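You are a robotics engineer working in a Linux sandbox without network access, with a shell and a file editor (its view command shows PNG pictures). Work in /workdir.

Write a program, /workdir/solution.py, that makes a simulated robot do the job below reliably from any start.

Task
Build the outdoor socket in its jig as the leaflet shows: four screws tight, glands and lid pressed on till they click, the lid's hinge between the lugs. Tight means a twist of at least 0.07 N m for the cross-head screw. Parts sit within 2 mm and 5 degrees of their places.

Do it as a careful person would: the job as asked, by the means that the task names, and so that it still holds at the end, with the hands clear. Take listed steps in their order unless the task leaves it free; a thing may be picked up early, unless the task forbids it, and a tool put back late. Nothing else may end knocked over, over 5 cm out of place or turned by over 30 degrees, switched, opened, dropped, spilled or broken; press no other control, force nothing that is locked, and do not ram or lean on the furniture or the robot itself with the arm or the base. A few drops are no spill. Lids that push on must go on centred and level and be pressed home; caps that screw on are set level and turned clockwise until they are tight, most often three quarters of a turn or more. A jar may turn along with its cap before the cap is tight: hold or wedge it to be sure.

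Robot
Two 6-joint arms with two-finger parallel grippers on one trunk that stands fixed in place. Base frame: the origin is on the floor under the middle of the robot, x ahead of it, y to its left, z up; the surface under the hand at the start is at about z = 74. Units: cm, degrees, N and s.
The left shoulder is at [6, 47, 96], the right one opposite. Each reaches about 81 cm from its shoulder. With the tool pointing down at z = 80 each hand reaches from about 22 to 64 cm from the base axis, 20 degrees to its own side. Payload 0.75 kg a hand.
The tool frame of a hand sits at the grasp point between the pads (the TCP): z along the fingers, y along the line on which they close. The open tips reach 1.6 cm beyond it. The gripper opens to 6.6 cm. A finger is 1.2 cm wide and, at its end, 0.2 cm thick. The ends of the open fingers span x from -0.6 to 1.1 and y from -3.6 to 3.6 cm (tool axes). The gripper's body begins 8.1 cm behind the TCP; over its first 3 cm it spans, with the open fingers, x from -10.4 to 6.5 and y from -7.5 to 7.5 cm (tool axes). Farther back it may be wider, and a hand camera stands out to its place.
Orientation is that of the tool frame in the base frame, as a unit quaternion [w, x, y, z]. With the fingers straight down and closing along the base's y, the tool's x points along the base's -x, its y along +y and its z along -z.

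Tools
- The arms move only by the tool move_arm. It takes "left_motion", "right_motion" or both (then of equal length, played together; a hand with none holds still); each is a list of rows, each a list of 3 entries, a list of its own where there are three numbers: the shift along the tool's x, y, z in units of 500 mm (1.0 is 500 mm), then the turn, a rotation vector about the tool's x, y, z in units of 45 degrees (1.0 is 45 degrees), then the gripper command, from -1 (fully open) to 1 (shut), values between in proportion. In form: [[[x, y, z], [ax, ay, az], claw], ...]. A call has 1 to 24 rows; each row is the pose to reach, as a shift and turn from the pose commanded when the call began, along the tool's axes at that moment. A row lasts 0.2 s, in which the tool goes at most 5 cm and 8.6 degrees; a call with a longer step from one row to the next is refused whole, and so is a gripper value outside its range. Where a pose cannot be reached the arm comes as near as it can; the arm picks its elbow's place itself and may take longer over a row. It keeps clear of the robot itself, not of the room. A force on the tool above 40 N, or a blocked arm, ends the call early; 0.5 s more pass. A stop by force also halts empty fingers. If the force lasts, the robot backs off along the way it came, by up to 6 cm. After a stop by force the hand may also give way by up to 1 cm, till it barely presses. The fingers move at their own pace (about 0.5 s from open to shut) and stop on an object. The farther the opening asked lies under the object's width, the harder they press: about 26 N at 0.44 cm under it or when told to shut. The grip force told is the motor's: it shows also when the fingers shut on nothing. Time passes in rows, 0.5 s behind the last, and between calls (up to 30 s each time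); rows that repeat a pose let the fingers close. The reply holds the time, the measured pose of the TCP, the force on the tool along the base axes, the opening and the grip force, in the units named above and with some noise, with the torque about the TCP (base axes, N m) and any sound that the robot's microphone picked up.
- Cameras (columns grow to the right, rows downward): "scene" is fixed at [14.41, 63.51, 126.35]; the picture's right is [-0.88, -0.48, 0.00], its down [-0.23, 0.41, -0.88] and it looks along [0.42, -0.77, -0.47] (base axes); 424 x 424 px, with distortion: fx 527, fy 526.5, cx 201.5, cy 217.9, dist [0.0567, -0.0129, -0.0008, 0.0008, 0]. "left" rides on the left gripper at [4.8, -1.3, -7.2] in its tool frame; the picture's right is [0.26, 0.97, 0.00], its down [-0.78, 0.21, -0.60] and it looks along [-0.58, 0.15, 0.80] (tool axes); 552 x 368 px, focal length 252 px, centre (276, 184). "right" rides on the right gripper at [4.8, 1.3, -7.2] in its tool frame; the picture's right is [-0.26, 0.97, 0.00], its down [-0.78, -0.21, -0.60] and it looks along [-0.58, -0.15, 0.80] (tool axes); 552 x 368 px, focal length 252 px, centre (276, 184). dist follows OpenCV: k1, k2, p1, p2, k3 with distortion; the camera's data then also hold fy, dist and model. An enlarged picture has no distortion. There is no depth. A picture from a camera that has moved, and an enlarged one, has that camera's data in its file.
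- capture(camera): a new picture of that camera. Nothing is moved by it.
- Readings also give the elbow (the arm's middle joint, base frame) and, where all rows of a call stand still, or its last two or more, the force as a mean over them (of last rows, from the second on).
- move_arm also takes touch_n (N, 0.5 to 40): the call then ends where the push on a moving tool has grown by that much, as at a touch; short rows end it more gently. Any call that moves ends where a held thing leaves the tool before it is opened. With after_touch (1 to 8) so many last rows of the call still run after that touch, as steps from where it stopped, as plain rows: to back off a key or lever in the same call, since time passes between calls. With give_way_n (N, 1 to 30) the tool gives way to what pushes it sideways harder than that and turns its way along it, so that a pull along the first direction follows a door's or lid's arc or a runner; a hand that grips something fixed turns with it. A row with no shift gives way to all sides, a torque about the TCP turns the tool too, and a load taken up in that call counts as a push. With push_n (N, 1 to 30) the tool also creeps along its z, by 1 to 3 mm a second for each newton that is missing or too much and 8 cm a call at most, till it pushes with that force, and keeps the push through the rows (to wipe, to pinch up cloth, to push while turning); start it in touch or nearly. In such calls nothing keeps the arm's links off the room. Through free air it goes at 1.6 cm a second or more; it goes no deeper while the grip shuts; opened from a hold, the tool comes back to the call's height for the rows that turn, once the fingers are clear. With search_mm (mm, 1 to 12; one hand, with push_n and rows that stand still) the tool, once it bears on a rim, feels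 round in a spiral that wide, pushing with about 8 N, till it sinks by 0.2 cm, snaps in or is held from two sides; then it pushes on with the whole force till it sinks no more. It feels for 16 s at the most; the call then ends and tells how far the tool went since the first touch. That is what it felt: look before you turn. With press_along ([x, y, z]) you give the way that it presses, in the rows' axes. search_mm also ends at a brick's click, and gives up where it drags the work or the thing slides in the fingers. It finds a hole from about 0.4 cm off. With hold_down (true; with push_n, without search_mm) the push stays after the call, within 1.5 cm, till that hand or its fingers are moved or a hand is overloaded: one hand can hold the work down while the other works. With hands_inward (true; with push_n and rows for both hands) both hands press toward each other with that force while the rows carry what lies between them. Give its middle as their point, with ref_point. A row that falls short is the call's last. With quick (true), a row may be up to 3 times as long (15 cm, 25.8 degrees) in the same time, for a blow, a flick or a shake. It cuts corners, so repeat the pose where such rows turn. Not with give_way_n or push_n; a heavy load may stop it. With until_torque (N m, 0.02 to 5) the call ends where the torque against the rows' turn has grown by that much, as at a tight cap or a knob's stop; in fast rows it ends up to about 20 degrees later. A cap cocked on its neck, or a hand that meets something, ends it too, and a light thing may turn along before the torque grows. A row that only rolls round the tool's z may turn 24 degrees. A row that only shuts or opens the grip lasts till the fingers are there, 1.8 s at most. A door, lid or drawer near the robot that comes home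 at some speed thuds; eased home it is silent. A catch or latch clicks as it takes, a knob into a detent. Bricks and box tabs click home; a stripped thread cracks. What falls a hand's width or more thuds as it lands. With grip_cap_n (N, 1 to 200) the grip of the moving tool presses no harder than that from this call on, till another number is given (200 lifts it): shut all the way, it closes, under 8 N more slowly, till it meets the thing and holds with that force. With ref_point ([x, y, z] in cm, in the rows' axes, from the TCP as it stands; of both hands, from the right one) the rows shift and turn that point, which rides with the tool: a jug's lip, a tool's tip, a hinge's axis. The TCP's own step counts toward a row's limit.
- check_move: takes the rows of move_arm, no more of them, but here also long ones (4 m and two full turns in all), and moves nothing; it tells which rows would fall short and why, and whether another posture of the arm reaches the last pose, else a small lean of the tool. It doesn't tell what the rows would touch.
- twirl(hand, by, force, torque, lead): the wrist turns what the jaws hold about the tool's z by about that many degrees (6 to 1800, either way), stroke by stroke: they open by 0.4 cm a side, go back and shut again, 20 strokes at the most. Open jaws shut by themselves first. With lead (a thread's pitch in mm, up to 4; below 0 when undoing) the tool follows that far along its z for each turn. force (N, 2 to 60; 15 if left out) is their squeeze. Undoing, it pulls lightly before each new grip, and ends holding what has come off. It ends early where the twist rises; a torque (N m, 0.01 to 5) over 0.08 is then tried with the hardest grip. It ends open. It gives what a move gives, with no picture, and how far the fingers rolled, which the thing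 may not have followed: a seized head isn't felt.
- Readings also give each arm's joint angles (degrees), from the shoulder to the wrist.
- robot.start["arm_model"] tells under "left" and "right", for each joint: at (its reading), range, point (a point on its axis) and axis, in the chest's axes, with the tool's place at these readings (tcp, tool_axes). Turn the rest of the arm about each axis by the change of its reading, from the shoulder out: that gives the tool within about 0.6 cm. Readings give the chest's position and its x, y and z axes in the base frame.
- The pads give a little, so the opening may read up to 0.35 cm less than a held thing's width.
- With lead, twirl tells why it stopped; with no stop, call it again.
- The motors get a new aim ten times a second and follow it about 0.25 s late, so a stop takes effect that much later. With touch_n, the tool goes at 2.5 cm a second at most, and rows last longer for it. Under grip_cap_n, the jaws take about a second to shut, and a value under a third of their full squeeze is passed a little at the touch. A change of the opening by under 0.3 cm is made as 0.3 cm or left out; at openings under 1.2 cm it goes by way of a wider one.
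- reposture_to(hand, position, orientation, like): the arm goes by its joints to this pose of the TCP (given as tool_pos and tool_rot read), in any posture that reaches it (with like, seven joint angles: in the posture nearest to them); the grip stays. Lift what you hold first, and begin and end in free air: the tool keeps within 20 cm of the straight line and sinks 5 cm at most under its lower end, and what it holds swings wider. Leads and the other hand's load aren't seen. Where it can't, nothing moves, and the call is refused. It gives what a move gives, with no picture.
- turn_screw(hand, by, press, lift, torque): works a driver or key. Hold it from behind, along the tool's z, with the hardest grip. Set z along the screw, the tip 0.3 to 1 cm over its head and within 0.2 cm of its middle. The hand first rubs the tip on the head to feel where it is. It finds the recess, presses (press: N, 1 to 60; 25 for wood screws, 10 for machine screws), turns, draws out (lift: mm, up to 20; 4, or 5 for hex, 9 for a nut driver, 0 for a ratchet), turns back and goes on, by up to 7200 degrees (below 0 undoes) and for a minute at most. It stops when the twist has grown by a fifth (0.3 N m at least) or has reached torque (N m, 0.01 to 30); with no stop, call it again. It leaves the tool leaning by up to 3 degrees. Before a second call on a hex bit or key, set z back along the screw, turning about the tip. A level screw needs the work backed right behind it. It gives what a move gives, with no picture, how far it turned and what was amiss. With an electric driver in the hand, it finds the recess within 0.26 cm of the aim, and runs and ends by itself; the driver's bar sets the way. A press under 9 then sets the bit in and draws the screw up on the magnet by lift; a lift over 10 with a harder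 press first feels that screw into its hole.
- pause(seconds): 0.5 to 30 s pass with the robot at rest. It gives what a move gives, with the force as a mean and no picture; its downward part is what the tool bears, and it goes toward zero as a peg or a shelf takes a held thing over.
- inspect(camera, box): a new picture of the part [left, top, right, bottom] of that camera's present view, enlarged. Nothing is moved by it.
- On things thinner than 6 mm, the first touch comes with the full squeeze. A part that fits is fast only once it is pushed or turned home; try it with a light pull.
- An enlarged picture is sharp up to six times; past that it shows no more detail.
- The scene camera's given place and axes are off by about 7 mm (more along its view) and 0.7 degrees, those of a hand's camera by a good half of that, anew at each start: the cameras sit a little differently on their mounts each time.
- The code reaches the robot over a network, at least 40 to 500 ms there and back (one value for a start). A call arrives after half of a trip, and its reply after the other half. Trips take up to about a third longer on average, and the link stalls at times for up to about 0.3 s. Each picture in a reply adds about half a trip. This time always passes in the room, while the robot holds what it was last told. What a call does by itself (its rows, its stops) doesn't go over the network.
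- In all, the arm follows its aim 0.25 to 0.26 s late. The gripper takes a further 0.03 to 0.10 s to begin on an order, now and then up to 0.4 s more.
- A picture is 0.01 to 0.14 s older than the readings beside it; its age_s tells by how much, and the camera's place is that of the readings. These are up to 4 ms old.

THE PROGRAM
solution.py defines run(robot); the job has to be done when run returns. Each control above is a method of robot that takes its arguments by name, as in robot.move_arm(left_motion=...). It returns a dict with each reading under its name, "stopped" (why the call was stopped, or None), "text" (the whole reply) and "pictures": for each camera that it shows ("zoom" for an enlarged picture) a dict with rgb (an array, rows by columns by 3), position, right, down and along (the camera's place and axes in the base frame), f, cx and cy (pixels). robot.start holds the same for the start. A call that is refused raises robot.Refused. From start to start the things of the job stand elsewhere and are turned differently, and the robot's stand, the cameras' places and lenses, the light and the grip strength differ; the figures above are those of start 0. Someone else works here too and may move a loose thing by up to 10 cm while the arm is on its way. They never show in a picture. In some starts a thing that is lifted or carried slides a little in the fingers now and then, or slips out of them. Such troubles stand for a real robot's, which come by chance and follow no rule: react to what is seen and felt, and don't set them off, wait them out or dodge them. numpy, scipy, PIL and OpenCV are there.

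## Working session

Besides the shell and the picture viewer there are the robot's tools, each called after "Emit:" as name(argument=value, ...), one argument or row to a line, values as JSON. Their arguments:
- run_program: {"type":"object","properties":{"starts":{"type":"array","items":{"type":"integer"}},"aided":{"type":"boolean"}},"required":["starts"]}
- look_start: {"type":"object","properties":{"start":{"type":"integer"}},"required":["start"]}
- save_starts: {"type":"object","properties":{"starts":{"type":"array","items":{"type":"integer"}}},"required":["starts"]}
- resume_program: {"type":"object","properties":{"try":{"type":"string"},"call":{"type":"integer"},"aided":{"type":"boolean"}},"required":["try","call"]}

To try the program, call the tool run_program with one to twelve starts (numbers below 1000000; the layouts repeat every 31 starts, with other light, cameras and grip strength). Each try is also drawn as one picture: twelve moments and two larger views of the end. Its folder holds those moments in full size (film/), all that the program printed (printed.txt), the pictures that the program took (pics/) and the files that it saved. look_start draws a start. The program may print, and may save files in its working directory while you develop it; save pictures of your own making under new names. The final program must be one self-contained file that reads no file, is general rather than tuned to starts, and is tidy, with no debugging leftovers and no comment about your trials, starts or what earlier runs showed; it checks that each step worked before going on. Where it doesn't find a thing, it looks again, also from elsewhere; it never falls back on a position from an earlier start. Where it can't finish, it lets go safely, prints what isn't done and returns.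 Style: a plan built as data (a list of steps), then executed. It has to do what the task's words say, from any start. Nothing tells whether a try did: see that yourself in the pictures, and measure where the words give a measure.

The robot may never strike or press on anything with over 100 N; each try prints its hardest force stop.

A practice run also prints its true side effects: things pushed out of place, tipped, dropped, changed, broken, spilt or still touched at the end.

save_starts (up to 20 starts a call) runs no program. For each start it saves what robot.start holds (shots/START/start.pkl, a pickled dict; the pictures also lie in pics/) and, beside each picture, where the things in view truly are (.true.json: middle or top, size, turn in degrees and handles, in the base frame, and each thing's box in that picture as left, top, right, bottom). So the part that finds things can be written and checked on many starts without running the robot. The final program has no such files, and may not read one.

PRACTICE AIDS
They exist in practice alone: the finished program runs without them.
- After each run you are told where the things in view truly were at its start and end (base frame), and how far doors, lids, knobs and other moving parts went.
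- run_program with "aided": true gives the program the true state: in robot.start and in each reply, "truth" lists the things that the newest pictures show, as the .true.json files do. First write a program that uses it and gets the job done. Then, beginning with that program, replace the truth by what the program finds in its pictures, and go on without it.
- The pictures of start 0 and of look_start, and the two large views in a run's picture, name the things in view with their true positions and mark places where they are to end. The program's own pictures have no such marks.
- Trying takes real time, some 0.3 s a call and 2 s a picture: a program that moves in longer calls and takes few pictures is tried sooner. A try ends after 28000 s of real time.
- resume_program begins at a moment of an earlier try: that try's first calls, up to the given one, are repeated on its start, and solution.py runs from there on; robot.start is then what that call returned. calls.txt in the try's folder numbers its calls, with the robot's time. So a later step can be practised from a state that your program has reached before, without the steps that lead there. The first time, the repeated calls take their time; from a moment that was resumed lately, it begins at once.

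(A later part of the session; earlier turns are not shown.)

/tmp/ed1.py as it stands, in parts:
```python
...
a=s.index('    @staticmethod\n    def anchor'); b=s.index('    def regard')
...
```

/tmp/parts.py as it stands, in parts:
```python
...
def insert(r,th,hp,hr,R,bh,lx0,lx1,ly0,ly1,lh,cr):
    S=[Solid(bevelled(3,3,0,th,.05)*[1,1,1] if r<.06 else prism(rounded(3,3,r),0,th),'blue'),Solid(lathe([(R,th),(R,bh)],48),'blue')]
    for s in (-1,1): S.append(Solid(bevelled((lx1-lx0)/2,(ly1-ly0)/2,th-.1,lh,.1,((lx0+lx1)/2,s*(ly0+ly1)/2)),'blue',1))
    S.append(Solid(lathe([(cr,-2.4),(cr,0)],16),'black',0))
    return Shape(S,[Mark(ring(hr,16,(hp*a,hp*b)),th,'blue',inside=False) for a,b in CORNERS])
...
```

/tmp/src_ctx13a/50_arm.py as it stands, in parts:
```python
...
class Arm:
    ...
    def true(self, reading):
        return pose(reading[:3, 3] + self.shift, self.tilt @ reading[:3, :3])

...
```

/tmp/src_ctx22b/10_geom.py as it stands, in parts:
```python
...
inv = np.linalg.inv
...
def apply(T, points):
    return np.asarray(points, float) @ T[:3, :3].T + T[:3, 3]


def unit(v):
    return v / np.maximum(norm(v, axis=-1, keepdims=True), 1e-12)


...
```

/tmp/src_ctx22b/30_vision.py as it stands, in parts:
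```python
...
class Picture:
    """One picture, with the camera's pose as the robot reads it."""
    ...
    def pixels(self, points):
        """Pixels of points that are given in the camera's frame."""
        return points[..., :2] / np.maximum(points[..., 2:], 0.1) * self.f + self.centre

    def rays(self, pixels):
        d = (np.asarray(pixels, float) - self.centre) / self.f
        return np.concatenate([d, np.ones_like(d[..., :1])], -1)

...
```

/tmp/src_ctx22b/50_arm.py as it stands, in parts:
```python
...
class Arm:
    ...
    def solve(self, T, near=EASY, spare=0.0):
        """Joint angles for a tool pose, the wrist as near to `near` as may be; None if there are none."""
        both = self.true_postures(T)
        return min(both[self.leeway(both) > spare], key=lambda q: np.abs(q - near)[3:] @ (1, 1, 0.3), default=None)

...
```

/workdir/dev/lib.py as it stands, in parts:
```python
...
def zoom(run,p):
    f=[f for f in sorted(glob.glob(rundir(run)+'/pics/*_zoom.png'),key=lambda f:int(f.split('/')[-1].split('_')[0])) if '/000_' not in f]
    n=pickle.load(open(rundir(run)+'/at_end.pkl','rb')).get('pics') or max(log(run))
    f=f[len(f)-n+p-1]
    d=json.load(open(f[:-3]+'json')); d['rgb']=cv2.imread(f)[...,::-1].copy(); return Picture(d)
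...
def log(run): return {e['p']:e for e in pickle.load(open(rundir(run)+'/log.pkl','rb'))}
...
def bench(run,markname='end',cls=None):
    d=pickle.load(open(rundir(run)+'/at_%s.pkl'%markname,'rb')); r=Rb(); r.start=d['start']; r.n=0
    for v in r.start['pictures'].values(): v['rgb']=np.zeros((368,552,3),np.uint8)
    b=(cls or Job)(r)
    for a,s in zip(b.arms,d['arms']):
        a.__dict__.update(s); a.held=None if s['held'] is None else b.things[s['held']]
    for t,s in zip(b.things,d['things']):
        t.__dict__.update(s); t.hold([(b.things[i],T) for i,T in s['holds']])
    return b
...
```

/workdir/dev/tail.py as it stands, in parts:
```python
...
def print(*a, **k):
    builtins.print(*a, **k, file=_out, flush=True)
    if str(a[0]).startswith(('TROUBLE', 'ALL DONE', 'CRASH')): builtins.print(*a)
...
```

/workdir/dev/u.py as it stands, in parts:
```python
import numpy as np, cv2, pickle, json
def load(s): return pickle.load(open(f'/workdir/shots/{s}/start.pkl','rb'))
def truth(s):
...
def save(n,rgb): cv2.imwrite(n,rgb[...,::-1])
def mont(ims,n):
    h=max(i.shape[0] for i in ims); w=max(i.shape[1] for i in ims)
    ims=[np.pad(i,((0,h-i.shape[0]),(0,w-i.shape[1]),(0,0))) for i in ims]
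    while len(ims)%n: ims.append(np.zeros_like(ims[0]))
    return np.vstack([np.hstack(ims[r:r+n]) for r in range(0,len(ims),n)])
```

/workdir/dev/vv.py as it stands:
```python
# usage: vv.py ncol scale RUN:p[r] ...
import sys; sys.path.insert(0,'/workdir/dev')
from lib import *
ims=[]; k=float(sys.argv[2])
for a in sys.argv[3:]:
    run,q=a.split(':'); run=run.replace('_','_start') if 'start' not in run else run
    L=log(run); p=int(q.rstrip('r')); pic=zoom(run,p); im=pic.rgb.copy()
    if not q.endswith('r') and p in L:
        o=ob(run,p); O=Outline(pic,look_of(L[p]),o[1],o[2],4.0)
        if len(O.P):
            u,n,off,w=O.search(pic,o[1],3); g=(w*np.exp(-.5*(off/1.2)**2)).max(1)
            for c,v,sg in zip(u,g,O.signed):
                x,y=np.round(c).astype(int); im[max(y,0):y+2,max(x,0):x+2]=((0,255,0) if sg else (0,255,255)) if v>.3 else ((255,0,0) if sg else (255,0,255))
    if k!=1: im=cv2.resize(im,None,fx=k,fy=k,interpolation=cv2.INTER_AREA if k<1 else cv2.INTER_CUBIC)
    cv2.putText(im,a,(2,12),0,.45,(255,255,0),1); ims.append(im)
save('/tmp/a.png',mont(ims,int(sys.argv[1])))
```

View /tmp/a.png

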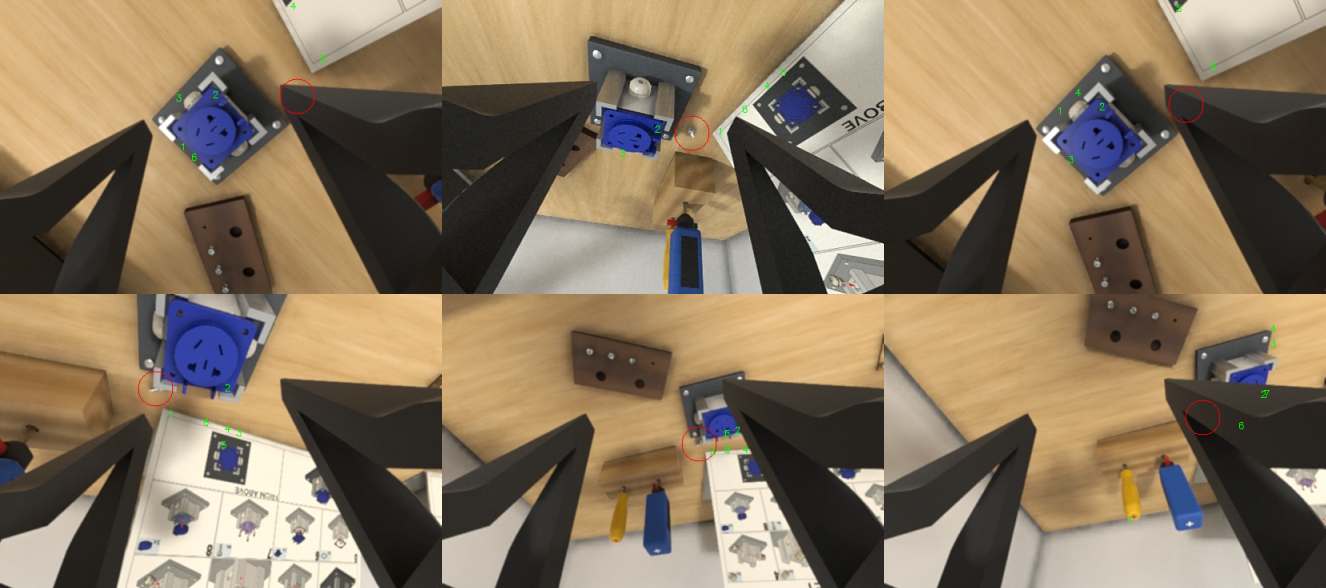

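```bash
cd /workdir; sed -n 200,380p src/60_cell.py; grep -n "BACK" src/*.py; python3 - <<'E'
import json,glob
for s in range(31):
    f=glob.glob(f'/workdir/shots/{s}/pics/*scene*.true.json') or glob.glob(f'/workdir/shots/{s}/*scene*.true.json')
    if not f: continue
    d=json.load(open(f[0])); 
    t=d if isinstance(d,list) else d.get('things',d)
    if s==0: print([x['name'] for x in t])
E
```

```text
        self.rest.pad = 0.15
        self.box = Part('box', BOX, TABLE, 'white', 180, faces, np.eye(4), 7.2,
                        grips(6.0, OPEN, 3.9, sides, LEANS, (0, 0.8), plain=0.6) +
                        grips(6.0, OPEN, 4.3, sides, (29, 33, 36, 40), (0.8, 1.2), plain=0.6, cost=0.5),
                        (3.8, 1.2), gap=0.1)
        self.strip = Part('terminal strip', STRIP, TABLE, 'white', 180, faces, pose(Z * 0.3), 6.5,
                          grips(1.5, 2.8, 1.17, (0, 180), LEANS + (12, 18, 25), (0, 0.7, 1.0, 1.3), plain=0.3) +
                          grips(3.4, 4.6, 0.6, (90, 270), LEANS, cost=1.0), (0.9,), gap=0.0)
        nut = [g for z, cost in ((0.6, 0), (0.72, 0.6), (0.84, 1.6))
               for g in grips(2.28, 3.0, z, (0,), (30, 37, 44, 51, 58, 64), (0.13,), cost=cost)]
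        self.glands = [Part(side + ' gland', GLAND, TABLE + 1.3, 'white', 60, np.outer((0, 69, 91, 136, 180), X),
                            pose((0, 3 * s, GLAND_HEIGHT), rot(X * -90 * s)), 2.2, nut, (0.6,), gap=0.05)
                       for side, s in (('right', -1), ('left', 1))]
        self.gasket = Part('gasket', GASKET, TABLE + 1.3, 'dark', 90, faces[:1], pose(Z * BOX_HEIGHT), 2.5,
                           grips(0.42, 1.5, -0.15, sides, LEANS, asides=(-2.8, 2.8), plain=0.3), (), 10)
        self.insert = Part('insert', INSERT, TABLE + 2.9, 'blue', 360,
                           [0 * X, 71 * X, -71 * X, 71 * Y, -71 * Y, 180 * X], pose(Z * (BOX_HEIGHT + 0.2)), 4.8,
                           past(INSERT.solids[-2:], grips(4.62, 5.8, 0.75, around, LEANS, plain=0.3)), (1.0, -0.7))
        self.lid = Part('lid', LID, TABLE, 'blue', 360, [0 * X, 180 * X, 70 * Y, -70 * Y], pose(Z * FLANGE), 3.0,
                        past(LID.solids[1:], grips(5.3, OPEN, 0.35, around, LEANS, plain=0.3)), (0.55,), gap=0.0)
        head = [g for z, cost in ((-0.4, 0), (-0.3, 0.8))
                for g in grips(0.9, 1.6, z, (0,), LEANS[1:], cost=cost) if not g.flipped]
        self.screws = [Part('screw %d' % (k + 1), SCREW, TABLE + 2.2, 'white', 0, [81 * X],
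                            pose((HOLE * sx, HOLE * sy, FLANGE + 0.8)), 2.6, head, (-0.3, -1.4), gap=0.02)
                       for k, (sx, sy) in enumerate([(1, 1), (1, -1), (-1, 1), (-1, -1)])]
        self.strip.ease(0.45, np.arange(0.65, 4, 0.05), 0.1, cost=2)
        self.gasket.ease(1.0, np.arange(0.2, 1, 0.05), cost=8)
        self.glands[0].ease(0.35)
        self.screws[0].ease(0.4, (0.4,))
        self.driver.clarity, self.hole.clarity, self.strip.misfit = 0.5, 0.55, (0.25, 0.2, 4)
        self.lid.span, self.lid.misfit = 5.4, (0.25, 0.4, 9)
        for screw in self.screws:
            screw.clarity, screw.misfit = 0.4, (0.25, 0.3, 20)
        self.stand.hold([(t, pose(p)) for t, p in zip(self.glands + self.screws, GLAND_PLACES + SCREW_PLACES)])
        for part, place in self.stand.holds:
            part.sunk = [pose(Z * place[2, 3])]
        self.driver.hold([(self.block, pose(Z * BORE_DEPTH))])
        self.bore.holds = [(self.block, np.eye(4))]
        self.gasket.hold([(self.rest, np.eye(4))])
        self.things = [self.jig, self.stand, self.driver, self.box, self.insert, self.lid, self.gasket, self.strip,
                       *self.glands, *self.screws, self.block, self.rest]

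    def other(self, arm):
        return self.left if arm is self.right else self.right

    def holder(self, thing):
        return next((arm for arm in self.arms if arm.held is thing), None)

    def placed(self, *but):
        """The things that are known to lie somewhere."""
        return [t for t in self.things if t.T is not None and t not in but and not self.holder(t)]

    @staticmethod
    def balls(arm, q, opening, carried=True):
        T, (_, _, elbow, wrist, _, _), _ = arm.true_links(q)
        cloud = hand_cloud(round(opening, 1), arm.sign)
        parts = [np.c_[apply(T, cloud[:, :3]), cloud[:, 3]], np.c_[np.linspace(wrist, elbow, 7)[1:], np.full(6, 4.5)]]
        if carried and arm.held:
            parts.append(np.c_[apply(T @ arm.grip, arm.held.spots), np.full(len(arm.held.spots), 0.3)])
        return np.vstack(parts)

    @staticmethod
    def room(balls, obstacles, tips=True):
        """The least gap between the balls and the table, the back of the bench, the trunk or an obstacle."""
        P, r = balls[:, :3], balls[:, 3]
        low = P[:, 2] - TABLE - r + (not tips) * (r == 0) * 5
        back, trunk = BACK + 0.3 * (P[:, 2] - TABLE) - P[:, 0] - r, (P[:, ::2] - TRUNK).max(1) - r
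        gap = min(low.min(), back.min(), trunk.min(), 5.0)
        for thing in obstacles:
            near = norm(P - thing.middle, axis=1) < thing.radius + thing.pad + r + max(gap, 0)
            if near.any():
                gap = min(gap, (thing.shape.distance(apply(inv(thing.T), P[near])) - r[near]).min() - thing.pad)
        return gap

    def crowding(self, arm, path, margin, limit):
        """By how much the arm comes nearer to anything than `margin` (less at both ends); counted up to `limit`."""
        obstacles = self.placed()
        other = self.other(arm)
        theirs = cKDTree(self.balls(other, other.q, other.width)[:, :3])

        def gap(q):
            balls = self.balls(arm, q, arm.width)
            return min(self.room(balls, obstacles), (theirs.query(balls[::4, :3])[0] - balls[::4, 3]).min() - 6)

        ends = [(q, gap(q)) for q in (path[0], path[-1])]
        worst = 0.0
        for q in path[1:-1:3] + path[2:-1:3] + path[3:-1:3]:
            worst = max(worst, min([margin] + [g - 0.25 + 0.08 * np.abs(q - end).max() for end, g in ends]) - gap(q))
            if worst > limit:
                break
        return worst

    @staticmethod
    def leg(start, end):
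        """Joint angles from one posture to another.  The forearm does not roll while the wrist is nearly straight."""
        count = int(np.abs((end - start) * (1, 1, 0.7, 0.4, 0.4, 0.3)).max() / 1.6) + 1
        path = np.linspace(start, end, count + 1)[1:]
        share = np.cumsum(np.clip(np.abs(path[:, 4]) - 12, 0.01, 12))
        path[:, 3::2] = start[3::2] + np.outer(share / share[-1], (end - start)[3::2])
        return list(path)

    def paths(self, arm, goal, margin):
        """Paths of joint angles to a posture: those with room to spare, and after them the least narrow ones."""
        narrow, limit = [], 0.5
        for route in self.routes(arm, goal):
            if any(q is None for q in route):
                continue
            path = [arm.q]
            for q in route:
                path += self.leg(path[-1], q)
            lack = self.crowding(arm, path, margin, limit)
            if lack == 0:
                yield path
            elif lack < limit:
                narrow, limit = [path] + narrow, lack
        yield from narrow

    def exits(self, arm, q):
        """Postures a short straight way off this one, first those that have most room on the way."""
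        T, obstacles, found = arm.tool(q), self.placed(), []
        compass = unit(np.array([w for w in itertools.product((0, -1, 1), (0, -1, 1), (1, 0)) if any(w)]))
        for way in [-T[:3, 2], *compass]:
            stops = [(arm.solve if way[2] < 1 else arm.nearest)(pose(way * d) @ T, q) for d in (0.6, 1.2, 2.5, 4)]
            if all(p is not None and np.abs(p - q).max() < 45 for p in stops):
                gaps = [min(self.room(self.balls(arm, p, arm.width), obstacles), 2.5) for p in stops]
                found.append((np.dot(gaps, (4, 2, 1, 1)) + 0.3 * way[2], stops[-1]))
        return [p for _, p in sorted(found, key=lambda f: -f[0])] or [q]

    def routes(self, arm, goal):
        """Ways to a posture, the plainest first: each is a list of postures to pass."""
        def raised(q, reach):
            T = arm.tool(q)
            inward = unit((arm.shoulder - T[:3, 3]) * (1, 1, 0))
            return arm.solve(pose((Z * draw.uniform(0, 1) + inward * draw.uniform(0, 0.7)) * reach) @ T, q)

        yield [goal]
        ends, draw = [self.exits(arm, q) for q in (arm.q, goal)], np.random.default_rng(0)
        yield [ends[0][0], ends[1][0], goal]
        for k in range(400):
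            first, last = (exits[min(draw.geometric(0.5), len(exits)) - 1] for exits in ends)
            middle = [raised(q, min(4 + k / 3, 22)) for q in (first, last)]
            if k > 50 and k % 2:
                via = (first + last) / 2 + draw.normal(size=6) * (15, 15, 15, 35, 25, 35) - (0, 18, 0, 0, 0, 0)
                middle.insert(1, np.clip(via, JOINT_LOW + 5, JOINT_HIGH - 5))
            yield [first, *middle, last, goal]

    def travel(self, arm, T, *onward, margin=2.0):
        """Takes the hand through free air to a posture, or to a pose from which it can go `onward` to others."""
        way = [T] if np.ndim(T) == 1 else arm.through([T, *onward])
        if way is None:
            raise NoWay('the %s arm does not reach where it should' % arm.side)
        other = self.other(arm)
        passed = np.linspace(arm.T, arm.tool(way[0]), 6)[1:, :3, 3]
        if norm(passed - other.T[:3, 3], axis=1).min() < 32:
            self.park(other)
        self.transit(arm, way[0], margin)

    def transit(self, arm, goal, margin):
        for path in itertools.islice(self.paths(arm, goal, margin), 12):
            if arm.allowed(path[1:]):
                stopped = arm.follow(path[1:2] + path[2:-3:2] + path[max(len(path) - 3, 2):], rest=2)
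                if stopped:
                    raise Trouble('the %s arm was stopped on its way: %s' % (arm.side, stopped))
                return
        raise NoWay('there is no free way for the %s arm' % arm.side)

    def open_hand(self, arm, opening):
        """Sets the opening of an empty hand, after backing off from whatever its fingers would meet."""
        for _ in range(3):
            if self.room(self.balls(arm, arm.q, opening), self.placed()) < 0.3:
                arm.follow(self.leg(arm.q, self.exits(arm, arm.q)[0]), rest=2)
        arm.jaws(opening)

    def parking(self, arm):
        return pose((28, -30 * arm.sign, 106), pointing(20 * arm.sign, 5))

    def park(self, arm):
        """Takes a hand out of the other's way."""
        T = self.parking(arm)
        if norm(arm.off(T)) > 4:
            self.transit(arm, arm.solve(T), 2.0)
src/10_geom.py:23:BACK = 70.5          # the hands keep before this line, behind which the leaflet stands
src/30_vision.py:30:        return (d[:, 2] > -0.25) | (far > BACK)
src/60_cell.py:266:        back, trunk = BACK + 0.3 * (P[:, 2] - TABLE) - P[:, 0] - r, (P[:, ::2] - TRUNK).max(1) - r
src/70_eyes.py:178:        grid = np.stack(np.meshgrid(np.arange(20, BACK, cell), np.arange(-60, 60, cell), indexing='ij'), -1)
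['large socket box', 'terminal strip', 'large gasket', 'large socket insert', 'large cable gland', 'large cable gland', 'cross-head screw', 'cross-head screw', 'cross-head screw', 'cross-head screw', 'large socket lid', 'gasket rest', 'electric cross screwdriver', 'cross screwdriver', 'screw stand', 'way bar (green end pushed in: it drives in; red: o']
```

```bash
cd /workdir; export OMP_NUM_THREADS=1 OPENBLAS_NUM_THREADS=1; cat > /tmp/q.py <<'E'
import sys; sys.path.insert(0,'/workdir/dev')
from lib import *
run='082_start324'
L=log(run)
A=np.zeros((3,3));B=np.zeros(3)
for p,u in ((136,(313,71)),(144,(713-442,135)),(152,(1203-884,78)),(160,(163,409-294)),(168,(706-442,456-294))):
    e=L[p+1]; pic=zoom(run,p); d=unit(e['cam'][:3,:3]@pic.rays(np.array([u])/0.8)[0]); o=e['cam'][:3,3]
    M=np.eye(3)-np.outer(d,d); A+=M; B+=M@o; print(o, o+d*(74-o[2])/d[2])
print(np.linalg.solve(A,B))
E
python3 /tmp/q.py; ls shots | head -40 | tr '\n' ' '; ls shots/0 shots/0/pics; sed -n 15,45p src/30_vision.py
```

```text
[ 54.685  -4.45  100.466] [62.669 -8.423 74.   ]
[50.466 12.396 95.739] [62.89  -9.159 74.   ]
[55.169 -3.504 99.351] [62.766 -8.365 74.   ]
[43.026 -6.691 95.839] [62.869 -8.352 74.   ]
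[ 28.271 -10.542 112.458] [64.124 -8.317 74.   ]
[62.439 -8.274 75.017]
0 1 10 11 12 13 14 15 16 17 18 19 2 20 21 22 23 24 25 26 27 28 29 3 30 4 5 6 7 8 9 shots/0:
pics
start.pkl

shots/0/pics:
000_left.json
000_left.png
000_left.true.json
000_right.json
000_right.png
000_right.true.json
000_scene.json
000_scene.png
000_scene.true.json
    def pixels(self, points):
        """Pixels of points that are given in the camera's frame."""
        return points[..., :2] / np.maximum(points[..., 2:], 0.1) * self.f + self.centre

    def rays(self, pixels):
        d = (np.asarray(pixels, float) - self.centre) / self.f
        return np.concatenate([d, np.ones_like(d[..., :1])], -1)

    def holds(self, pixels, margin=3):
        return np.all((pixels >= margin) & (pixels < self.size - 1 - margin), -1)

    def off_bench(self, pixels):
        """Which pixels show the room behind the bench, or its wood at so flat an angle that it glares."""
        d = unit(self.rays(pixels)) @ self.T[:3, :3].T
        far = self.T[0, 3] + d[:, 0] * (self.T[2, 3] - TABLE) / np.maximum(-d[:, 2], 0.01)
        return (d[:, 2] > -0.25) | (far > BACK)

    def colours(self, pixels):
        pixels = pixels.astype(np.float32)
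        return cv2.remap(self.smooth, pixels[..., 0], pixels[..., 1], cv2.INTER_LINEAR,
                         borderMode=cv2.BORDER_REPLICATE)


def cast(scene, rays):
    """Depth, material and number of the shape that each ray of the camera meets."""
    depth = np.full(len(rays), np.inf)
    material = np.full(len(rays), MATERIAL['wood'])
    owner = np.full(len(rays), -1)
    for i, (shape, T) in enumerate(scene):
        back = inv(T)
        d, m = shape.cast(back[:3, 3], rays @ back[:3, :3].T)
```

```bash
cd /workdir; export OMP_NUM_THREADS=1 OPENBLAS_NUM_THREADS=1; cat > /tmp/q.py <<'E'
import sys; sys.path.insert(0,'/workdir/dev')
from lib import *
ims=[]
for s in (0,3,9,14,25,11,20,5):
    d=pickle.load(open(f'/workdir/shots/{s}/start.pkl','rb'))['pictures']['scene']
    pic=Picture(d); im=pic.rgb.copy(); V=inv(pic.T)
    for x,c in ((62.4,(255,0,0)),(70.5,(0,255,0))):
        for y in np.arange(-20,50,1.):
            u=pic.pixels(apply(V,np.array([[x,y,75]])))[0].astype(int); cv2.circle(im,tuple(int(v) for v in u),1 if y%10 else 2,c,-1)
    cv2.putText(im,str(s),(2,12),0,.45,(255,255,0),1); ims.append(im[100:424,:330])
save('/tmp/a.png',mont(ims,4))
E
python3 /tmp/q.py
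```

```text
(no output)
```

View /tmp/a.png

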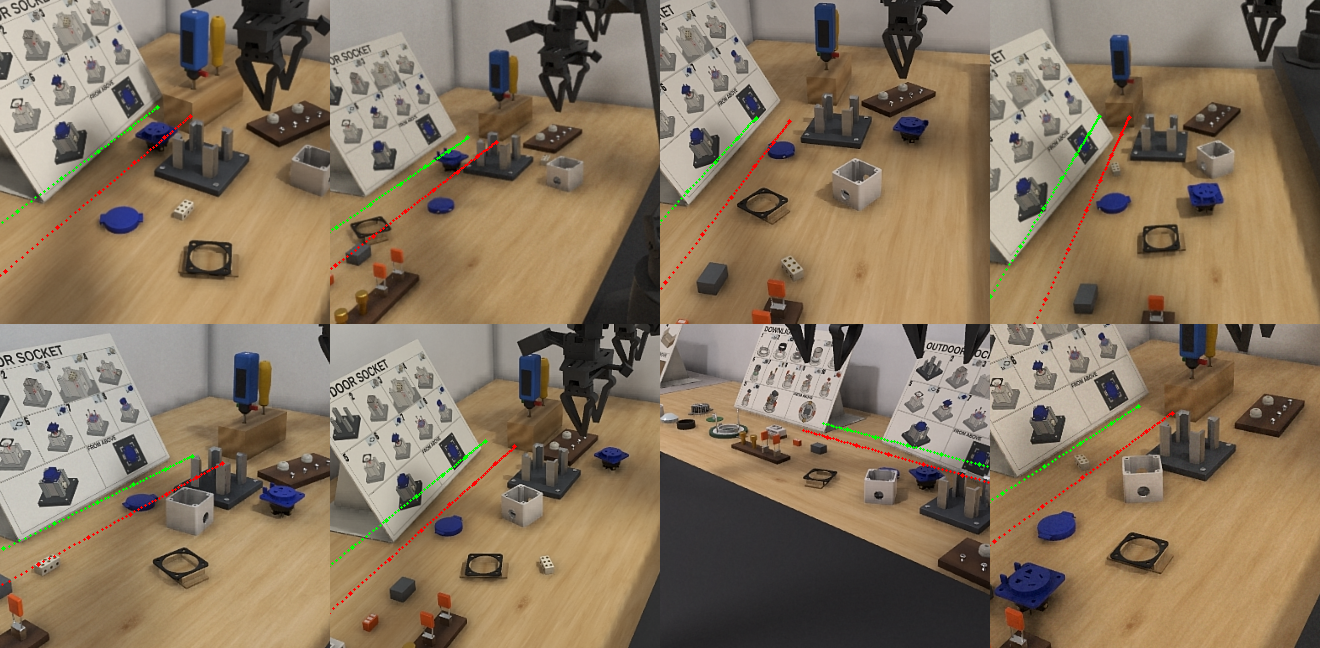

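```bash
cd /workdir; export OMP_NUM_THREADS=1 OPENBLAS_NUM_THREADS=1; awk "/^STEP 12 /,/^STEP 13 /" runs/082_start326/dev.txt | grep -v "chi \|jaws\|MARK\|doubt\|review\|bearing\|CHECK" | grep -v "screw 4 0.[0-4]" | cut -c1-170 | head -120; python3 dev/vv.py 3 0.8 082_326:229 082_326:236 082_326:238 082_326:240 082_326:249 082_326:254
```

```text
STEP 12 stand screw 4 in its hole
[860] plan ('screw 4', (False,), 'right', 8, array([-0. , -0. , -0.4]), 'n', array([48.27, -7.13]), -150, array([ 0.1 ,  0.1 , -0.99]), True)
  [866 p225] r sees stand 0.94 n149 reach 1.3 d [-0.02  0.09  0.01] [-0.3  0.2  0. ]
  [867 p226] r sees screw 4 0.69 n159 reach 0.7 d [0.02 0.   0.03] [ 0.   0.1 -0.3]
  [869 p227] r sees screw 4 0.60 n196 reach 0.4 d [ 0.05 -0.03  0.08] [ 0.2  0.  -0. ]
  [871 p228] r sees screw 4 0.57 n192 reach 0.4 d [ 0.05 -0.01  0.09] [0.  0.1 0. ]
[872] settle (array([-0.02,  0.11,  0.  ]), array([-0.09,  0.01,  0.16]))
  [876 p229] r sees screw 4 0.79 n66 reach 0.3 d [-0.13 -0.    0.  ] [-2.7 -1.7 -0.4]
[876] pick (True, 0.77, array([-0.09, -0.04,  0.  , -1.81, -2.58, -0.52]))
  [880 p230] r sees jig 0.62 n660 reach 0.3 d [0.04 0.01 0.06] [-0.3  0.2  0. ]
  [881 p231] r sees screw hole 1.00 n25 reach 0.3 d [ 0.02 -0.05 -0.01] [0. 0. 0.]
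  [882 p232] r sees screw 4 0.81 n77 reach 0.2 d [ 0.01 -0.06 -0.07] [ 1.7  0.6 -0. ]
  [883 p233] r sees screw hole 1.00 n22 reach 0.1 d [ 0.05 -0.04  0.01] [-0. -0.  0.]
  line up [ 0.   -0.24  0.76] [ 1.3  0.6 -0.5]
[887] settle (array([-0.02,  0.  , -0.02]), array([-0.28,  0.01,  0.12]))
  [888 p234] r sees screw 4 0.82 n78 reach 0.2 d [ 0.03  0.   -0.04] [-0.1  0.3  0.1]
  [889 p235] r sees screw hole 0.81 n26 reach 0.2 d [-0.   -0.09 -0.02] [-0.  0.  0.]
  line up [ 0.01  0.   -0.05] [-0.4  0.3  0.2]
   feel left 1.20 short 1.35 [ 0.08 -0.    1.35] [1.  1.2 0.8]
   feel left 0.95 short 1.04 [ 0.05 -0.04  1.04] [1.  1.1 0.7]
   feel left 0.70 short 0.84 [ 0.1  -0.05  0.84] [1.1 1.2 0.4]
   feel left 0.45 short 0.51 [ 0.12 -0.03  0.51] [0.6 0.8 0.4]
   feel left 0.20 short 0.37 [ 0.12 -0.02  0.37] [-0.2  0.5  1.6]
   feel left -0.05 short 0.36 [0.18 0.01 0.36] [0.2 0.6 5. ]
  [896 p236] r sees screw 4 0.80 n48 reach 0.2 d [0.   0.01 0.09] [-7.4  7.9  1.1]
  [896 p236] r sees screw 4 0.82 n48 reach 0.2 d [-0.01 -0.    0.05] [-2.9  3.2  1.8]
  [896 p236] r sees screw 4 0.83 n48 reach 0.2 d [-0.05 -0.03  0.05] [ 1.7 -0.7  0.9]
  [896 p236] r sees screw 4 0.82 n48 reach 0.2 d [-0.08 -0.06  0.03] [ 5.  -6.3  1.2]
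  [896 p236] r sees screw 4 0.81 n48 reach 0.2 d [-0.14 -0.11  0.06] [  9.8 -12.9   0.9]
  [896 p236] r sees screw 4 0.77 n39 reach 0.2 d [ 0.01 -0.    0.01] [ 3.   4.6 -1.1]
  [896 p236] r sees screw 4 0.54 n47 reach 0.2 d [-0.11  0.15  0.02] [-4.3  0.9  0.5]
  [896 p236] r sees screw 4 0.52 n87 reach 0.2 d [-0.12 -0.08 -0.17] [-16.2  22.1 -11.5]
  swing 0.83 n48 ev 23 tilt 31
  [900 p237] r sees jig 0.75 n1609 reach 0.3 d [ 0.03 -0.    0.  ] [-0. -0.  0.]
  [901 p238] r sees screw 4 0.74 n190 reach 0.2 d [-0.2  -0.3  -0.04] [-6.7 -5.5  2.3]
  misfit screw 4 [ 0.3   0.16 -0.1   8.56  1.41  2.27]
  [904 p239] r sees jig 0.91 n1156 reach 0.3 d [0.01 0.02 0.03] [-0.   0.3 -0. ]
  [905 p240] r sees screw 4 0.82 n143 reach 0.2 d [-0.32 -0.4  -0.01] [ 7.5 -5.  -0.1]
  misfit screw 4 [ 0.47  0.19 -0.04 -3.96  8.08 -0.08]
  [909 p241] r sees jig 0.84 n1333 reach 0.3 d [-0.03 -0.03 -0.03] [-0.3  0.2 -0.1]
  misfit screw 4 [  0.19   0.26   0.03  -0.12 -21.49  -0.26]
TROUBLE in 12 stand screw 4 in its hole : the screw 4 does not sit right
[911] plan ('screw 4', (False,), 'right', 22, array([-0. , -0. , -0.4]), 'n', array([48.27, -7.13]), -135, array([ 0.26,  0.26, -0.93]), True)
  [915 p243] r sees screw 4 0.55 n104 reach 1.2 d [-0.17 -0.09 -0.47] [-0.3  3.8 -2.1]
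[915] pick (False, 1.58, None)
[916] plan ('screw 4', (False,), 'right', 22, array([-0. , -0. , -0.3]), 'n', array([48.27, -7.13]), -135, array([ 0.26,  0.26, -0.93]), True)
  [920 p244] r sees screw 4 0.54 n129 reach 1.2 d [0.06 0.08 0.79] [ 0.8 -0.7  0.8]
  [922 p245] r sees screw 4 0.54 n221 reach 0.3 d [-0.02 -0.01  0.11] [-1.1  2.2 -0. ]
  [924 p246] r sees screw 4 0.54 n217 reach 0.3 d [ 0.01 -0.01  0.02] [-0.  3. -0.]
  [926 p247] r sees screw 4 0.52 n222 reach 0.3 d [-0.31 -0.08  0.14] [ 6.1 -6.2 -0. ]
  [928 p248] r sees screw 4 0.54 n217 reach 0.3 d [0.12 0.09 0.18] [-1.3  1.9  0. ]
[929] settle (array([-0.05,  0.05,  0.04]), array([-0.17,  0.04,  0.08]))
  [933 p249] r sees screw 4 0.65 n99 reach 0.3 d [-0.08 -0.13  0.09] [ 8.3 -0.2 -2.6]
  [933 p249] r sees screw 4 0.77 n28 reach 0.8 d [-0.29  0.49  0.42] [-8.3  4.5  1.3]
[933] pick (True, 0.77, array([ 0.13,  0.07,  0.  , -7.72,  4.42,  0.25]))
  [936 p250] r sees jig 0.69 n1086 reach 0.3 d [ 0.01 -0.03  0.01] [-0.3  0.1  0. ]
  [937 p251] r sees screw hole 0.76 n75 reach 0.3 d [0.06 0.02 0.01] [-0.  0. -0.]
  [938 p252] r sees screw 4 0.56 n93 reach 0.8 d [-0.95 -0.27  0.87] [ 2.  -8.8  0.9]
  [939 p253] r sees screw hole 0.75 n75 reach 0.1 d [0.03 0.01 0.01] [ 0.  0. -0.]
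  line up [-0.15  0.08  1.33] [ 0.4 -0.3  0.2]
[943] settle (array([ 0.01,  0.02, -0.01]), array([-0.06, -0.02,  0.07]))
  [944 p254] r sees screw 4 0.51 n100 reach 0.8 d [-0.09  0.08 -0.41] [-4.7 -0.4 -1.2]
  [945 p255] r sees screw hole 0.00 n0 reach 0.2 d [-0.04 -0.04 -0.06] [ 0.1  0.  -0. ]
  line up [ 0.02  0.02 -0.  ] [-0.1 -0.   0.1]
   feel left 1.25 short 1.49 [ 0.03 -0.    1.49] [-0.8 -0.4  1.2]
   feel left 1.00 short 1.45 [0.07 0.06 1.45] [-1.4 -1.4  2.8]
   wriggle [-0.  0. -0.] [0. 0. 0.] [0.17 0.19 0.73] [-1.5 -2.2  5.9]
   wriggle [-0.  0. -0.] [-0.17 -0.19  0.  ] [ 0.   -0.03  0.44] [1.  2.1 4.4]
   wriggle [ 0.14 -0.14  0.03] [-0.09 -0.1   0.  ] [ 0.11 -0.09  0.45] [-2.8 -1.7  1.3]
   wriggle [-0.14  0.14 -0.03] [-0.04 -0.05  0.  ] [0.1  0.04 0.43] [-2.2 -3.6  2.5]
   wriggle [-0.14  0.14 -0.03] [-0.28  0.05  0.  ] [-0.08  0.05  0.21] [1.7 0.  3.3]
  [954 p256] r sees screw 4 0.97 n31 reach 0.2 d [-0.03  0.02 -0.08] [ 2.8 -4.4 -2.6]
  [954 p256] r sees screw 4 0.90 n24 reach 0.2 d [ 0.01  0.03 -0.05] [-0.9  0.6  4.2]
  [954 p256] r sees screw 4 0.97 n63 reach 0.2 d [-0.01  0.05  0.04] [-1.8 -0.1 -0.9]
  [954 p256] r sees screw 4 0.97 n62 reach 0.2 d [-0.01  0.04 -0.02] [ 3.5 -3.9 -2.7]
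  [954 p256] r sees screw 4 0.98 n62 reach 0.2 d [-0.06  0.01 -0.01] [-0.1 -6.3 -3.1]
  [954 p256] r sees screw 4 0.97 n72 reach 0.2 d [-0.11 -0.03 -0.01] [ -1.6 -16.5  -4. ]
  [954 p256] r sees screw 4 0.57 n94 reach 0.2 d [-0.18 -0.05 -0.12] [ 0.5  3.3 -1.2]
  swing 0.97 n72 ev 44 tilt 29
  [955 p257] r sees screw 4 0.53 n126 reach 0.2 d [-0.28 -0.09 -0.01] [-0.3  2.8 -0.1]
  [955 p257] r sees screw 4 0.63 n142 reach 0.8 d [-1.29 -0.46  1.26] [ 1.3 -4.8  1.2]
  [956 p258] r sees screw hole 0.00 n0 reach 0.2 d [-0.14 -0.05 -0.1 ] [-0.4  1.   0. ]
  line up [-0.08 -0.11  0.17] [-0.2 -0.1 -0.1]
[962] settle (array([ 0.05, -0.05,  0.1 ]), array([ 0.09, -0.16, -0.01]))
  [963 p259] r sees screw 4 0.50 n119 reach 0.2 d [-0.29 -0.09  0.02] [0.2 3.  0. ]
  [963 p259] r sees screw 4 0.63 n131 reach 0.8 d [-1.26 -0.46  1.24] [ 2.3 -3.8 -1.7]
  [964 p260] r sees screw hole 0.79 n61 reach 0.2 d [-0.05  0.01 -0.03] [ 0.1  0.  -0. ]
  line up [ 0.13 -0.05  0.1 ] [ 0.1 -0.2 -0. ]
[970] settle (array([ 0.02, -0.05, -0.13]), array([-0.39,  0.03,  0.03]))
  [971 p261] r sees screw 4 0.59 n109 reach 0.2 d [-0.12 -0.04 -0.15] [ 2.  -0.2 -0. ]
  [971 p261] r sees screw 4 0.72 n122 reach 0.8 d [-1.05 -0.38  1.01] [ 3.4 -7.1 -0. ]
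  [972 p262] r sees screw hole 0.93 n37 reach 0.2 d [-0.01 -0.   -0.  ] [ 0.1  0.  -0. ]
  line up [ 0.03 -0.06 -0.13] [-0.4  0.   0. ]
   feel left 1.12 short 1.15 [0.02 0.   1.15] [0.2 0.1 0.4]
   feel left 0.87 short 0.94 [0.04 0.03 0.94] [ 0.2 -0.1  1. ]
   feel left 0.62 short 0.93 [0.09 0.1  0.93] [-1.  -0.8  2. ]
   wriggle [-0.  0. -0.] [0. 0. 0.] [0.06 0.05 0.08] [0.4 0.2 3.6]
   feel left 0.55 short 0.77 [-0.07 -0.01  0.77] [-1.6 -1.2 -0.3]
   feel left 0.30 short 0.61 [0.04 0.12 0.61] [-2.4 -2.6  0.8]
   feel left 0.05 short 0.56 [0.22 0.23 0.56] [-0.9 -0.8  0.4]
   feel left -0.20 short 0.36 [0.28 0.22 0.36] [-1.2 -1.1  0.4]
  [981 p263] r sees screw 4 0.86 n30 reach 0.2 d [-0.05  0.03 -0.04] [ 4.4 -2.7 -6.4]
  [981 p263] r sees screw 4 0.96 n22 reach 0.2 d [-0.    0.08 -0.07] [ -0.8  -3.1 -10.6]
  [981 p263] r sees screw 4 0.96 n19 reach 0.2 d [ 0.01  0.05 -0.04] [ 3.9 -5.8 -4.5]
  [981 p263] r sees screw 4 0.66 n57 reach 0.2 d [-0.03  0.02  0.04] [3.1 0.2 1.8]
  [981 p263] r sees screw 4 0.66 n56 reach 0.2 d [-0.07 -0.    0.03] [ 6.4 -4.7  0.9]
  [981 p263] r sees screw 4 0.74 n54 reach 0.2 d [-0.08 -0.02 -0.11] [-13.1   0.   -3.5]
  [981 p263] r sees screw 4 0.72 n56 reach 0.2 d [-0.12 -0.07 -0.13] [ -7.5 -10.9  -0.1]
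  [981 p263] r sees screw 4 0.70 n59 reach 0.2 d [-0.18 -0.12 -0.1 ] [ -1.  -20.1   3.6]
  swing 0.74 n54 ev 21 tilt 11
  [985 p264] r sees jig 0.73 n1688 reach 0.3 d [ 0.03 -0.   -0.01] [-0.2  0.1 -0.1]
  [990 p266] r sees jig 0.84 n1322 reach 0.3 d [-0.06  0.01 -0.  ] [-0.2  0.5 -0. ]
  [995 p268] r sees jig 0.77 n1407 reach 0.3 d [ 0.02 -0.06  0.01] [-0.2  0.2 -0.1]
TROUBLE in 12 stand screw 4 in its hole : the screw 4 does not sit right
  [1000 p270] r sees jig 0.86 n1238 reach 0.3 d [-0.06  0.    0.  ] [-0.1  0.4 -0. ]
  [1005 p275] r sees screw 4 0.62 n133 reach 1.3 d [-0.09 -0.03  0.01] [ 0.9 -0.7 -0.5]
  [1005 p275] r sees screw 4 0.74 n132 reach 1.3 d [ 0.01 -0.07 -0.34] [1.9 5.3 9.7]
  [1006 p276] r sees screw 4 0.52 n113 reach 1.3 d [ 0.27 -0.03  0.24] [-0.2 -0.   6. ]
[1007] plan ('screw 4', (False,), 'right', 52, array([-0. ,  0. , -0.4]), 'n', array([48.27, -7.13]), 105, array([ 0.73,  0.3 , -0.62]), True)
  [1011 p278] r sees screw 4 0.64 n74 reach 1.2 d [ 0.06 -0.04 -0.01] [ 1.7 -2.2  1.9]
```

View /tmp/a.png

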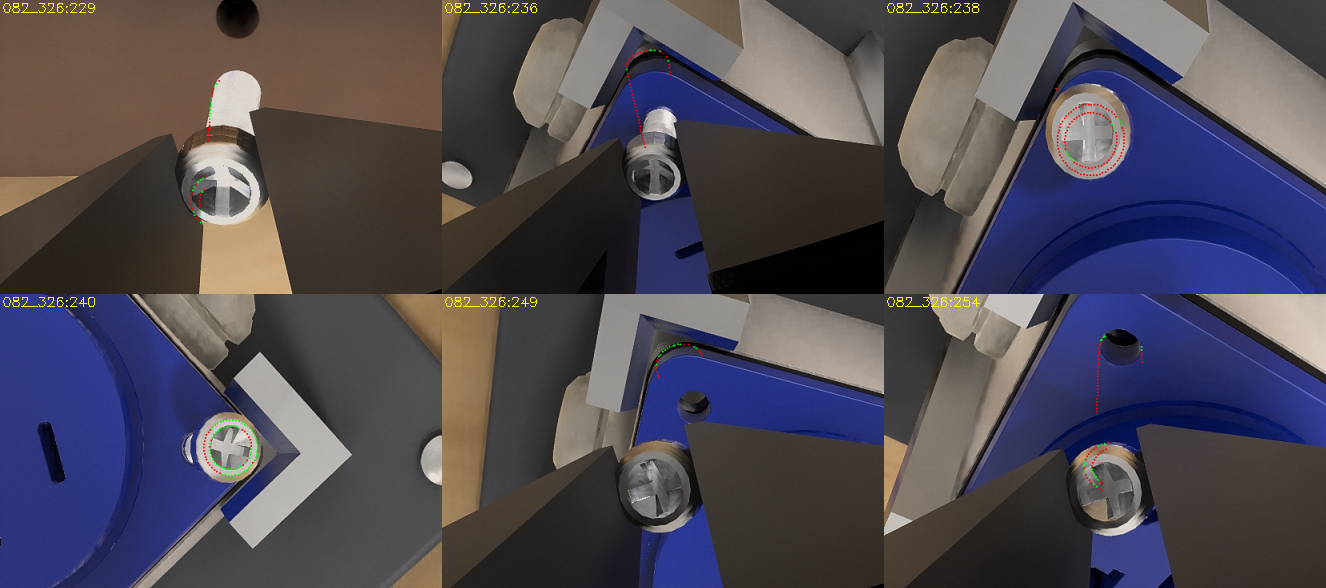

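```bash
cd /workdir; export OMP_NUM_THREADS=1 OPENBLAS_NUM_THREADS=1; cat > /tmp/q.py <<'E'
import sys; sys.path.insert(0,'/workdir/dev')
from lib import *
run='082_start326'
L=log(run)
for p in (230,232,234,236,237,238,240,243,248,249,250,252,254,256,257,261,263,264,270):
    e=L[p]
    print(p,[(t['name'].split()[-1],t['centre'],t.get('tilt'),t.get('yaw')) for t in e['truth'] if ('cross-head' in t['name'] and t['centre'][0]<50.3 and t['centre'][1]<-5.5) or (p in(230,264) and t['name'].split()[-1] in('insert','gasket','box'))])
E
python3 /tmp/q.py; python3 dev/vv.py 3 0.8 082_326:231r 082_326:233r 082_326:235r 082_326:241r 082_326:243r 082_326:248r; cat src/50_arm.py | sed -n 215,374p
```

```text
230 [('box', [50.3, -5.0, 77.9], 0, -90.0), ('gasket', [50.4, -5.0, 80.5], 0, 90.0), ('insert', [50.5, -5.0, 79.9], 0, -89.0), ('screw', [48.1, -7.5, 83.2], 3, -60.0)]
232 [('screw', [48.0, -7.5, 83.2], 3, -60.0)]
234 [('screw', [48.0, -7.2, 82.5], 1, -60.0)]
236 [('screw', [48.2, -7.3, 81.4], 1, -60.0)]
237 [('screw', [48.0, -7.4, 81.4], 21, -55.0)]
238 [('screw', [48.0, -7.4, 81.4], 21, -55.0)]
240 [('screw', [48.0, -7.4, 81.4], 21, -55.0)]
243 [('screw', [48.0, -7.4, 81.4], 21, -55.0)]
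248 [('screw', [48.0, -7.4, 81.4], 21, -55.0)]
249 [('screw', [47.9, -7.5, 84.2], 20, -55.0)]
250 [('screw', [48.4, -6.8, 84.0], 37, -39.0)]
252 [('screw', [48.4, -6.8, 83.9], 37, -39.0)]
254 [('screw', [48.6, -6.8, 82.6], 37, -39.0)]
256 [('screw', [48.7, -6.8, 83.1], 62, -38.0)]
257 [('screw', [48.7, -6.7, 83.2], 62, -38.0)]
261 [('screw', [48.7, -6.7, 82.8], 62, -38.0)]
263 [('screw', [49.0, -6.4, 82.1], 82, -42.0)]
264 [('box', [50.4, -5.0, 77.9], 0, -90.0), ('gasket', [50.5, -5.0, 80.5], 0, 90.0), ('insert', [50.6, -4.9, 79.9], 0, -90.0), ('screw', [48.8, -6.6, 81.9], 122, -69.0)]
270 [('screw', [48.8, -6.6, 81.9], 122, -69.0)]
        steps = [untwist(start @ self.links(q)[0]) for q in aims]
        for last, d in zip(steps, steps[1:]):
            d[3:] = min(d[3:], d[3:] - 360 * unit(d[3:]), key=lambda turn: norm(turn - last[3:]))
        return {self.side + '_motion': [[(d[:3] / 50).tolist(), (d[3:] / 45).tolist(), float(self.claw)]
                                        for d in steps]}

    def allowed(self, path):
        """Whether the robot lets the arm along a path.  It is asked most closely where the wrist is nearly straight."""
        length = np.cumsum([1 + 40 / (abs(q[4]) + 4) for q in path])
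        marks = np.unique(np.searchsorted(length, np.linspace(0, length[-1], 25)[1:]))
        return 'short' not in self.robot.check_move(**self.rows([path[k] for k in marks]))['text']

    def send(self, aims, rest=1, **options):
        """Has the motors run through these joint angles.  Tells why they stopped early, if so."""
        path = [self.aim]
        for q in aims:
            for pieces in itertools.count(1):
                piece = [path[-1] + (q - path[-1]) * k / pieces for k in range(pieces + 1)]
                tools = [self.links(p)[0] for p in piece]
                steps = np.array([untwist(inv(a) @ b) for a, b in zip(tools, tools[1:])])
                if norm(steps[:, :3], axis=1).max() < 4.5 and norm(steps[:, 3:], axis=1).max() < 8:
                    break
            path += piece[1:]
        path = path[1:] + path[-1:] * rest
        for part in np.array_split(path, (len(path) + 23) // 24):
            reply = self.robot.move_arm(**self.rows(part), **options)
            self.read(reply)
            self.aim = part[-1].copy()
            self.heard += reply['text']
            if reply['stopped']:
                self.aim = self.q.copy()
            if self.held and self.width < max(self.grasped - 0.6, self.grasped / 2):
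                lost, self.held = self.held, None
                lost.T = self.T @ self.grip
                lost.lose(fallen=True)
                raise Slipped('the %s slipped out of the fingers' % lost.name)
            if reply['stopped']:
                return reply['stopped']
            if 'out of reach' in reply['text']:
                self.reset()
                raise Trouble('the %s arm fell short of a pose' % self.side)
        return None

    def reset(self):
        """Makes the pose that is commanded the one that is read."""
        x, y, z, w = Rotation.from_matrix(self.reading[:3, :3]).as_quat()
        self.aim = self.q.copy()
        with contextlib.suppress(self.robot.Refused):
            self.read(self.robot.reposture_to(hand=self.side, position=self.reading[:3, 3].tolist(),
                                              orientation=[w, x, y, z]))

    def follow(self, path, learn=0.6, rest=1, **options):
        """Runs the joints along a path, each aimed ahead by its friction and its sag."""
        start, last, aims = self.q, self.q, []
        way = np.where(np.abs(path[-1] - start) > 0.05, np.sign(path[-1] - start), 0)
        for k, q in enumerate(path):
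            moving = np.abs(q - last) > 0.25
            way = np.where(moving, np.sign(q - last), way)
            last = np.where(moving, q, last)
            aims += [p + way * FRICTION - self.sag for p in ([start, q] if k == 0 else [q])]
        stopped = self.send(aims, rest, **options)
        if not stopped:
            moved = np.abs(np.array(path) - start).max(0) > 0.3
            self.sag += learn * np.clip(self.q - path[-1], -1.5, 1.5) * moved
        self.way = way
        return stopped

    def go(self, T, step=1.0, **options):
        """Goes straight to a pose; more slowly where a load makes the arm trail so far that it counts as blocked."""
        for slowness in (1, 2, 4):
            stopped = self.follow(self.line(T, step / slowness), **options)
            if not stopped:
                return
            if 'blocked' not in stopped:
                break
        raise Trouble('the %s arm was stopped: %s' % (self.side, stopped))

    def settle(self, T, way=-Z, point=TIP, within=0.08, depth=0.2, tries=6):
        """Comes to rest at T with every joint last turned as it will turn when going on along `way`.

        Tells whether a point of the tool got to `within` of its place across that way, and to `depth` along it.
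        """
        q = self.line(T)[-1]
        back = self.line(pose(-way * 0.7) @ T, q=q)[-1] - q
        back = np.where(back < 0, -1, 1) * np.maximum(np.abs(back), 0.4)
        sag, forces = self.sag.copy(), []
        for attempt in range(tries):
            lead = self.line(self.tool(q + back))
            stopped = self.follow(lead + [q + back * k for k in (1, 0.65, 0.35, 0.15, 0)],
                                  learn=max(0.8 / (1 + attempt / 2), 0.3), rest=2)
            forces.append(self.force)
            if attempt > 1: print('   bearing', attempt, (forces[-1] - forces[0]).round(1), self.off(T, point).round(2), (self.sag - sag).round(2))  # DEV
            if stopped or norm(forces[-1] - forces[0]) > 22:
                self.sag = sag
                self.follow([q + back], learn=0)
                raise Trouble('the %s hand has met something' % self.side)
            if self.near(T, way, point, within, depth):
                return True
        return False

    def near(self, T, way, point, within, depth):
        off = self.off(T, point)
        return norm(np.cross(off, way)) < within and abs(off @ way) < depth

    def adopt(self, T, way, point):
        """Takes the place where the hand rests as its aim, so that it goes on straight.  Gives T moved across to it."""
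        self.sag = self.q + self.way * FRICTION - self.aim
        return pose(-way * (self.off(T, point) @ way)) @ self.T

    def feel(self, T, way, beyond, point=TIP, force=3.0, step=0.2):
        """Steps along `way` to T and `beyond` till it meets that force.  Gives how far short of T it is."""
        short, free = -self.off(T, point) @ way, self.force
        for left in np.arange(short - step, -beyond - step, -step):
            q = self.line(pose(-way * left) @ T)[-1]
            self.way = np.where(np.abs(q - self.q) > 0.5, np.sign(q - self.q), self.way)
            stopped = self.send([q + self.way * FRICTION - self.sag], rest=2)
            short = -self.off(T, point) @ way
            print('   feel left %.2f short %.2f' % (left, short), self.off(T, point).round(2), (self.force - free).round(1))  # DEV
            if stopped or (free - self.force) @ way > force or short - left > 0.6 + force / 12:
                break
        return short

    def wriggle(self, T, way, point, strokes, depth, tries=1):
        """Bears on toward T, beyond what the tool touches, to one side after another.

        With several `tries` for a stroke, each is aimed farther by what friction has held the tool back.
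        Tells whether it got to `depth` of T.
        """
        lag = np.zeros(3)
        for stroke in strokes:
            for _ in range(tries):
                aim = pose(stroke + lag) @ T
                if self.solve(aim) is not None:
                    self.go(aim, learn=0, rest=2)
                off = self.off(T, point)
                print('   wriggle', np.round(stroke, 2), lag.round(2), off.round(2), self.force.round(1))  # DEV
                if -off @ way < depth:
                    return True
                miss = np.cross(way, np.cross(stroke - off, way))
                if tries > 1 and norm(miss) > 0.08:
                    lag = np.clip(lag + np.clip(miss, -0.25, 0.25), -0.8, 0.8)
                else:
                    break
            lag = lag / 2
        return False

    def push(self, forces, point=TIP, T=None, rest=3):
        """Exerts these forces in turn at a point of the tool, which stays at T or where it is."""
        q = self.q if T is None else self.line(T)[-1]
        loads = [self.give(q, force, point) for force in forces]
        return self.send([q - self.sag + d + np.clip(2 * d, -0.7 * FRICTION, 0.7 * FRICTION) for d in loads], rest)

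    def jaws(self, opening, squeeze=200):
        """Sets the opening; 0 shuts the fingers with at most that force."""
        self.claw = float(np.clip(1 - 2 * opening / OPEN, -1, 1))
        for _ in range(4):
            before = self.width
            self.send([self.aim], rest=4, grip_cap_n=squeeze)
            if abs(self.width - opening) < 0.15 or abs(self.width - before) < 0.05:
                break
```

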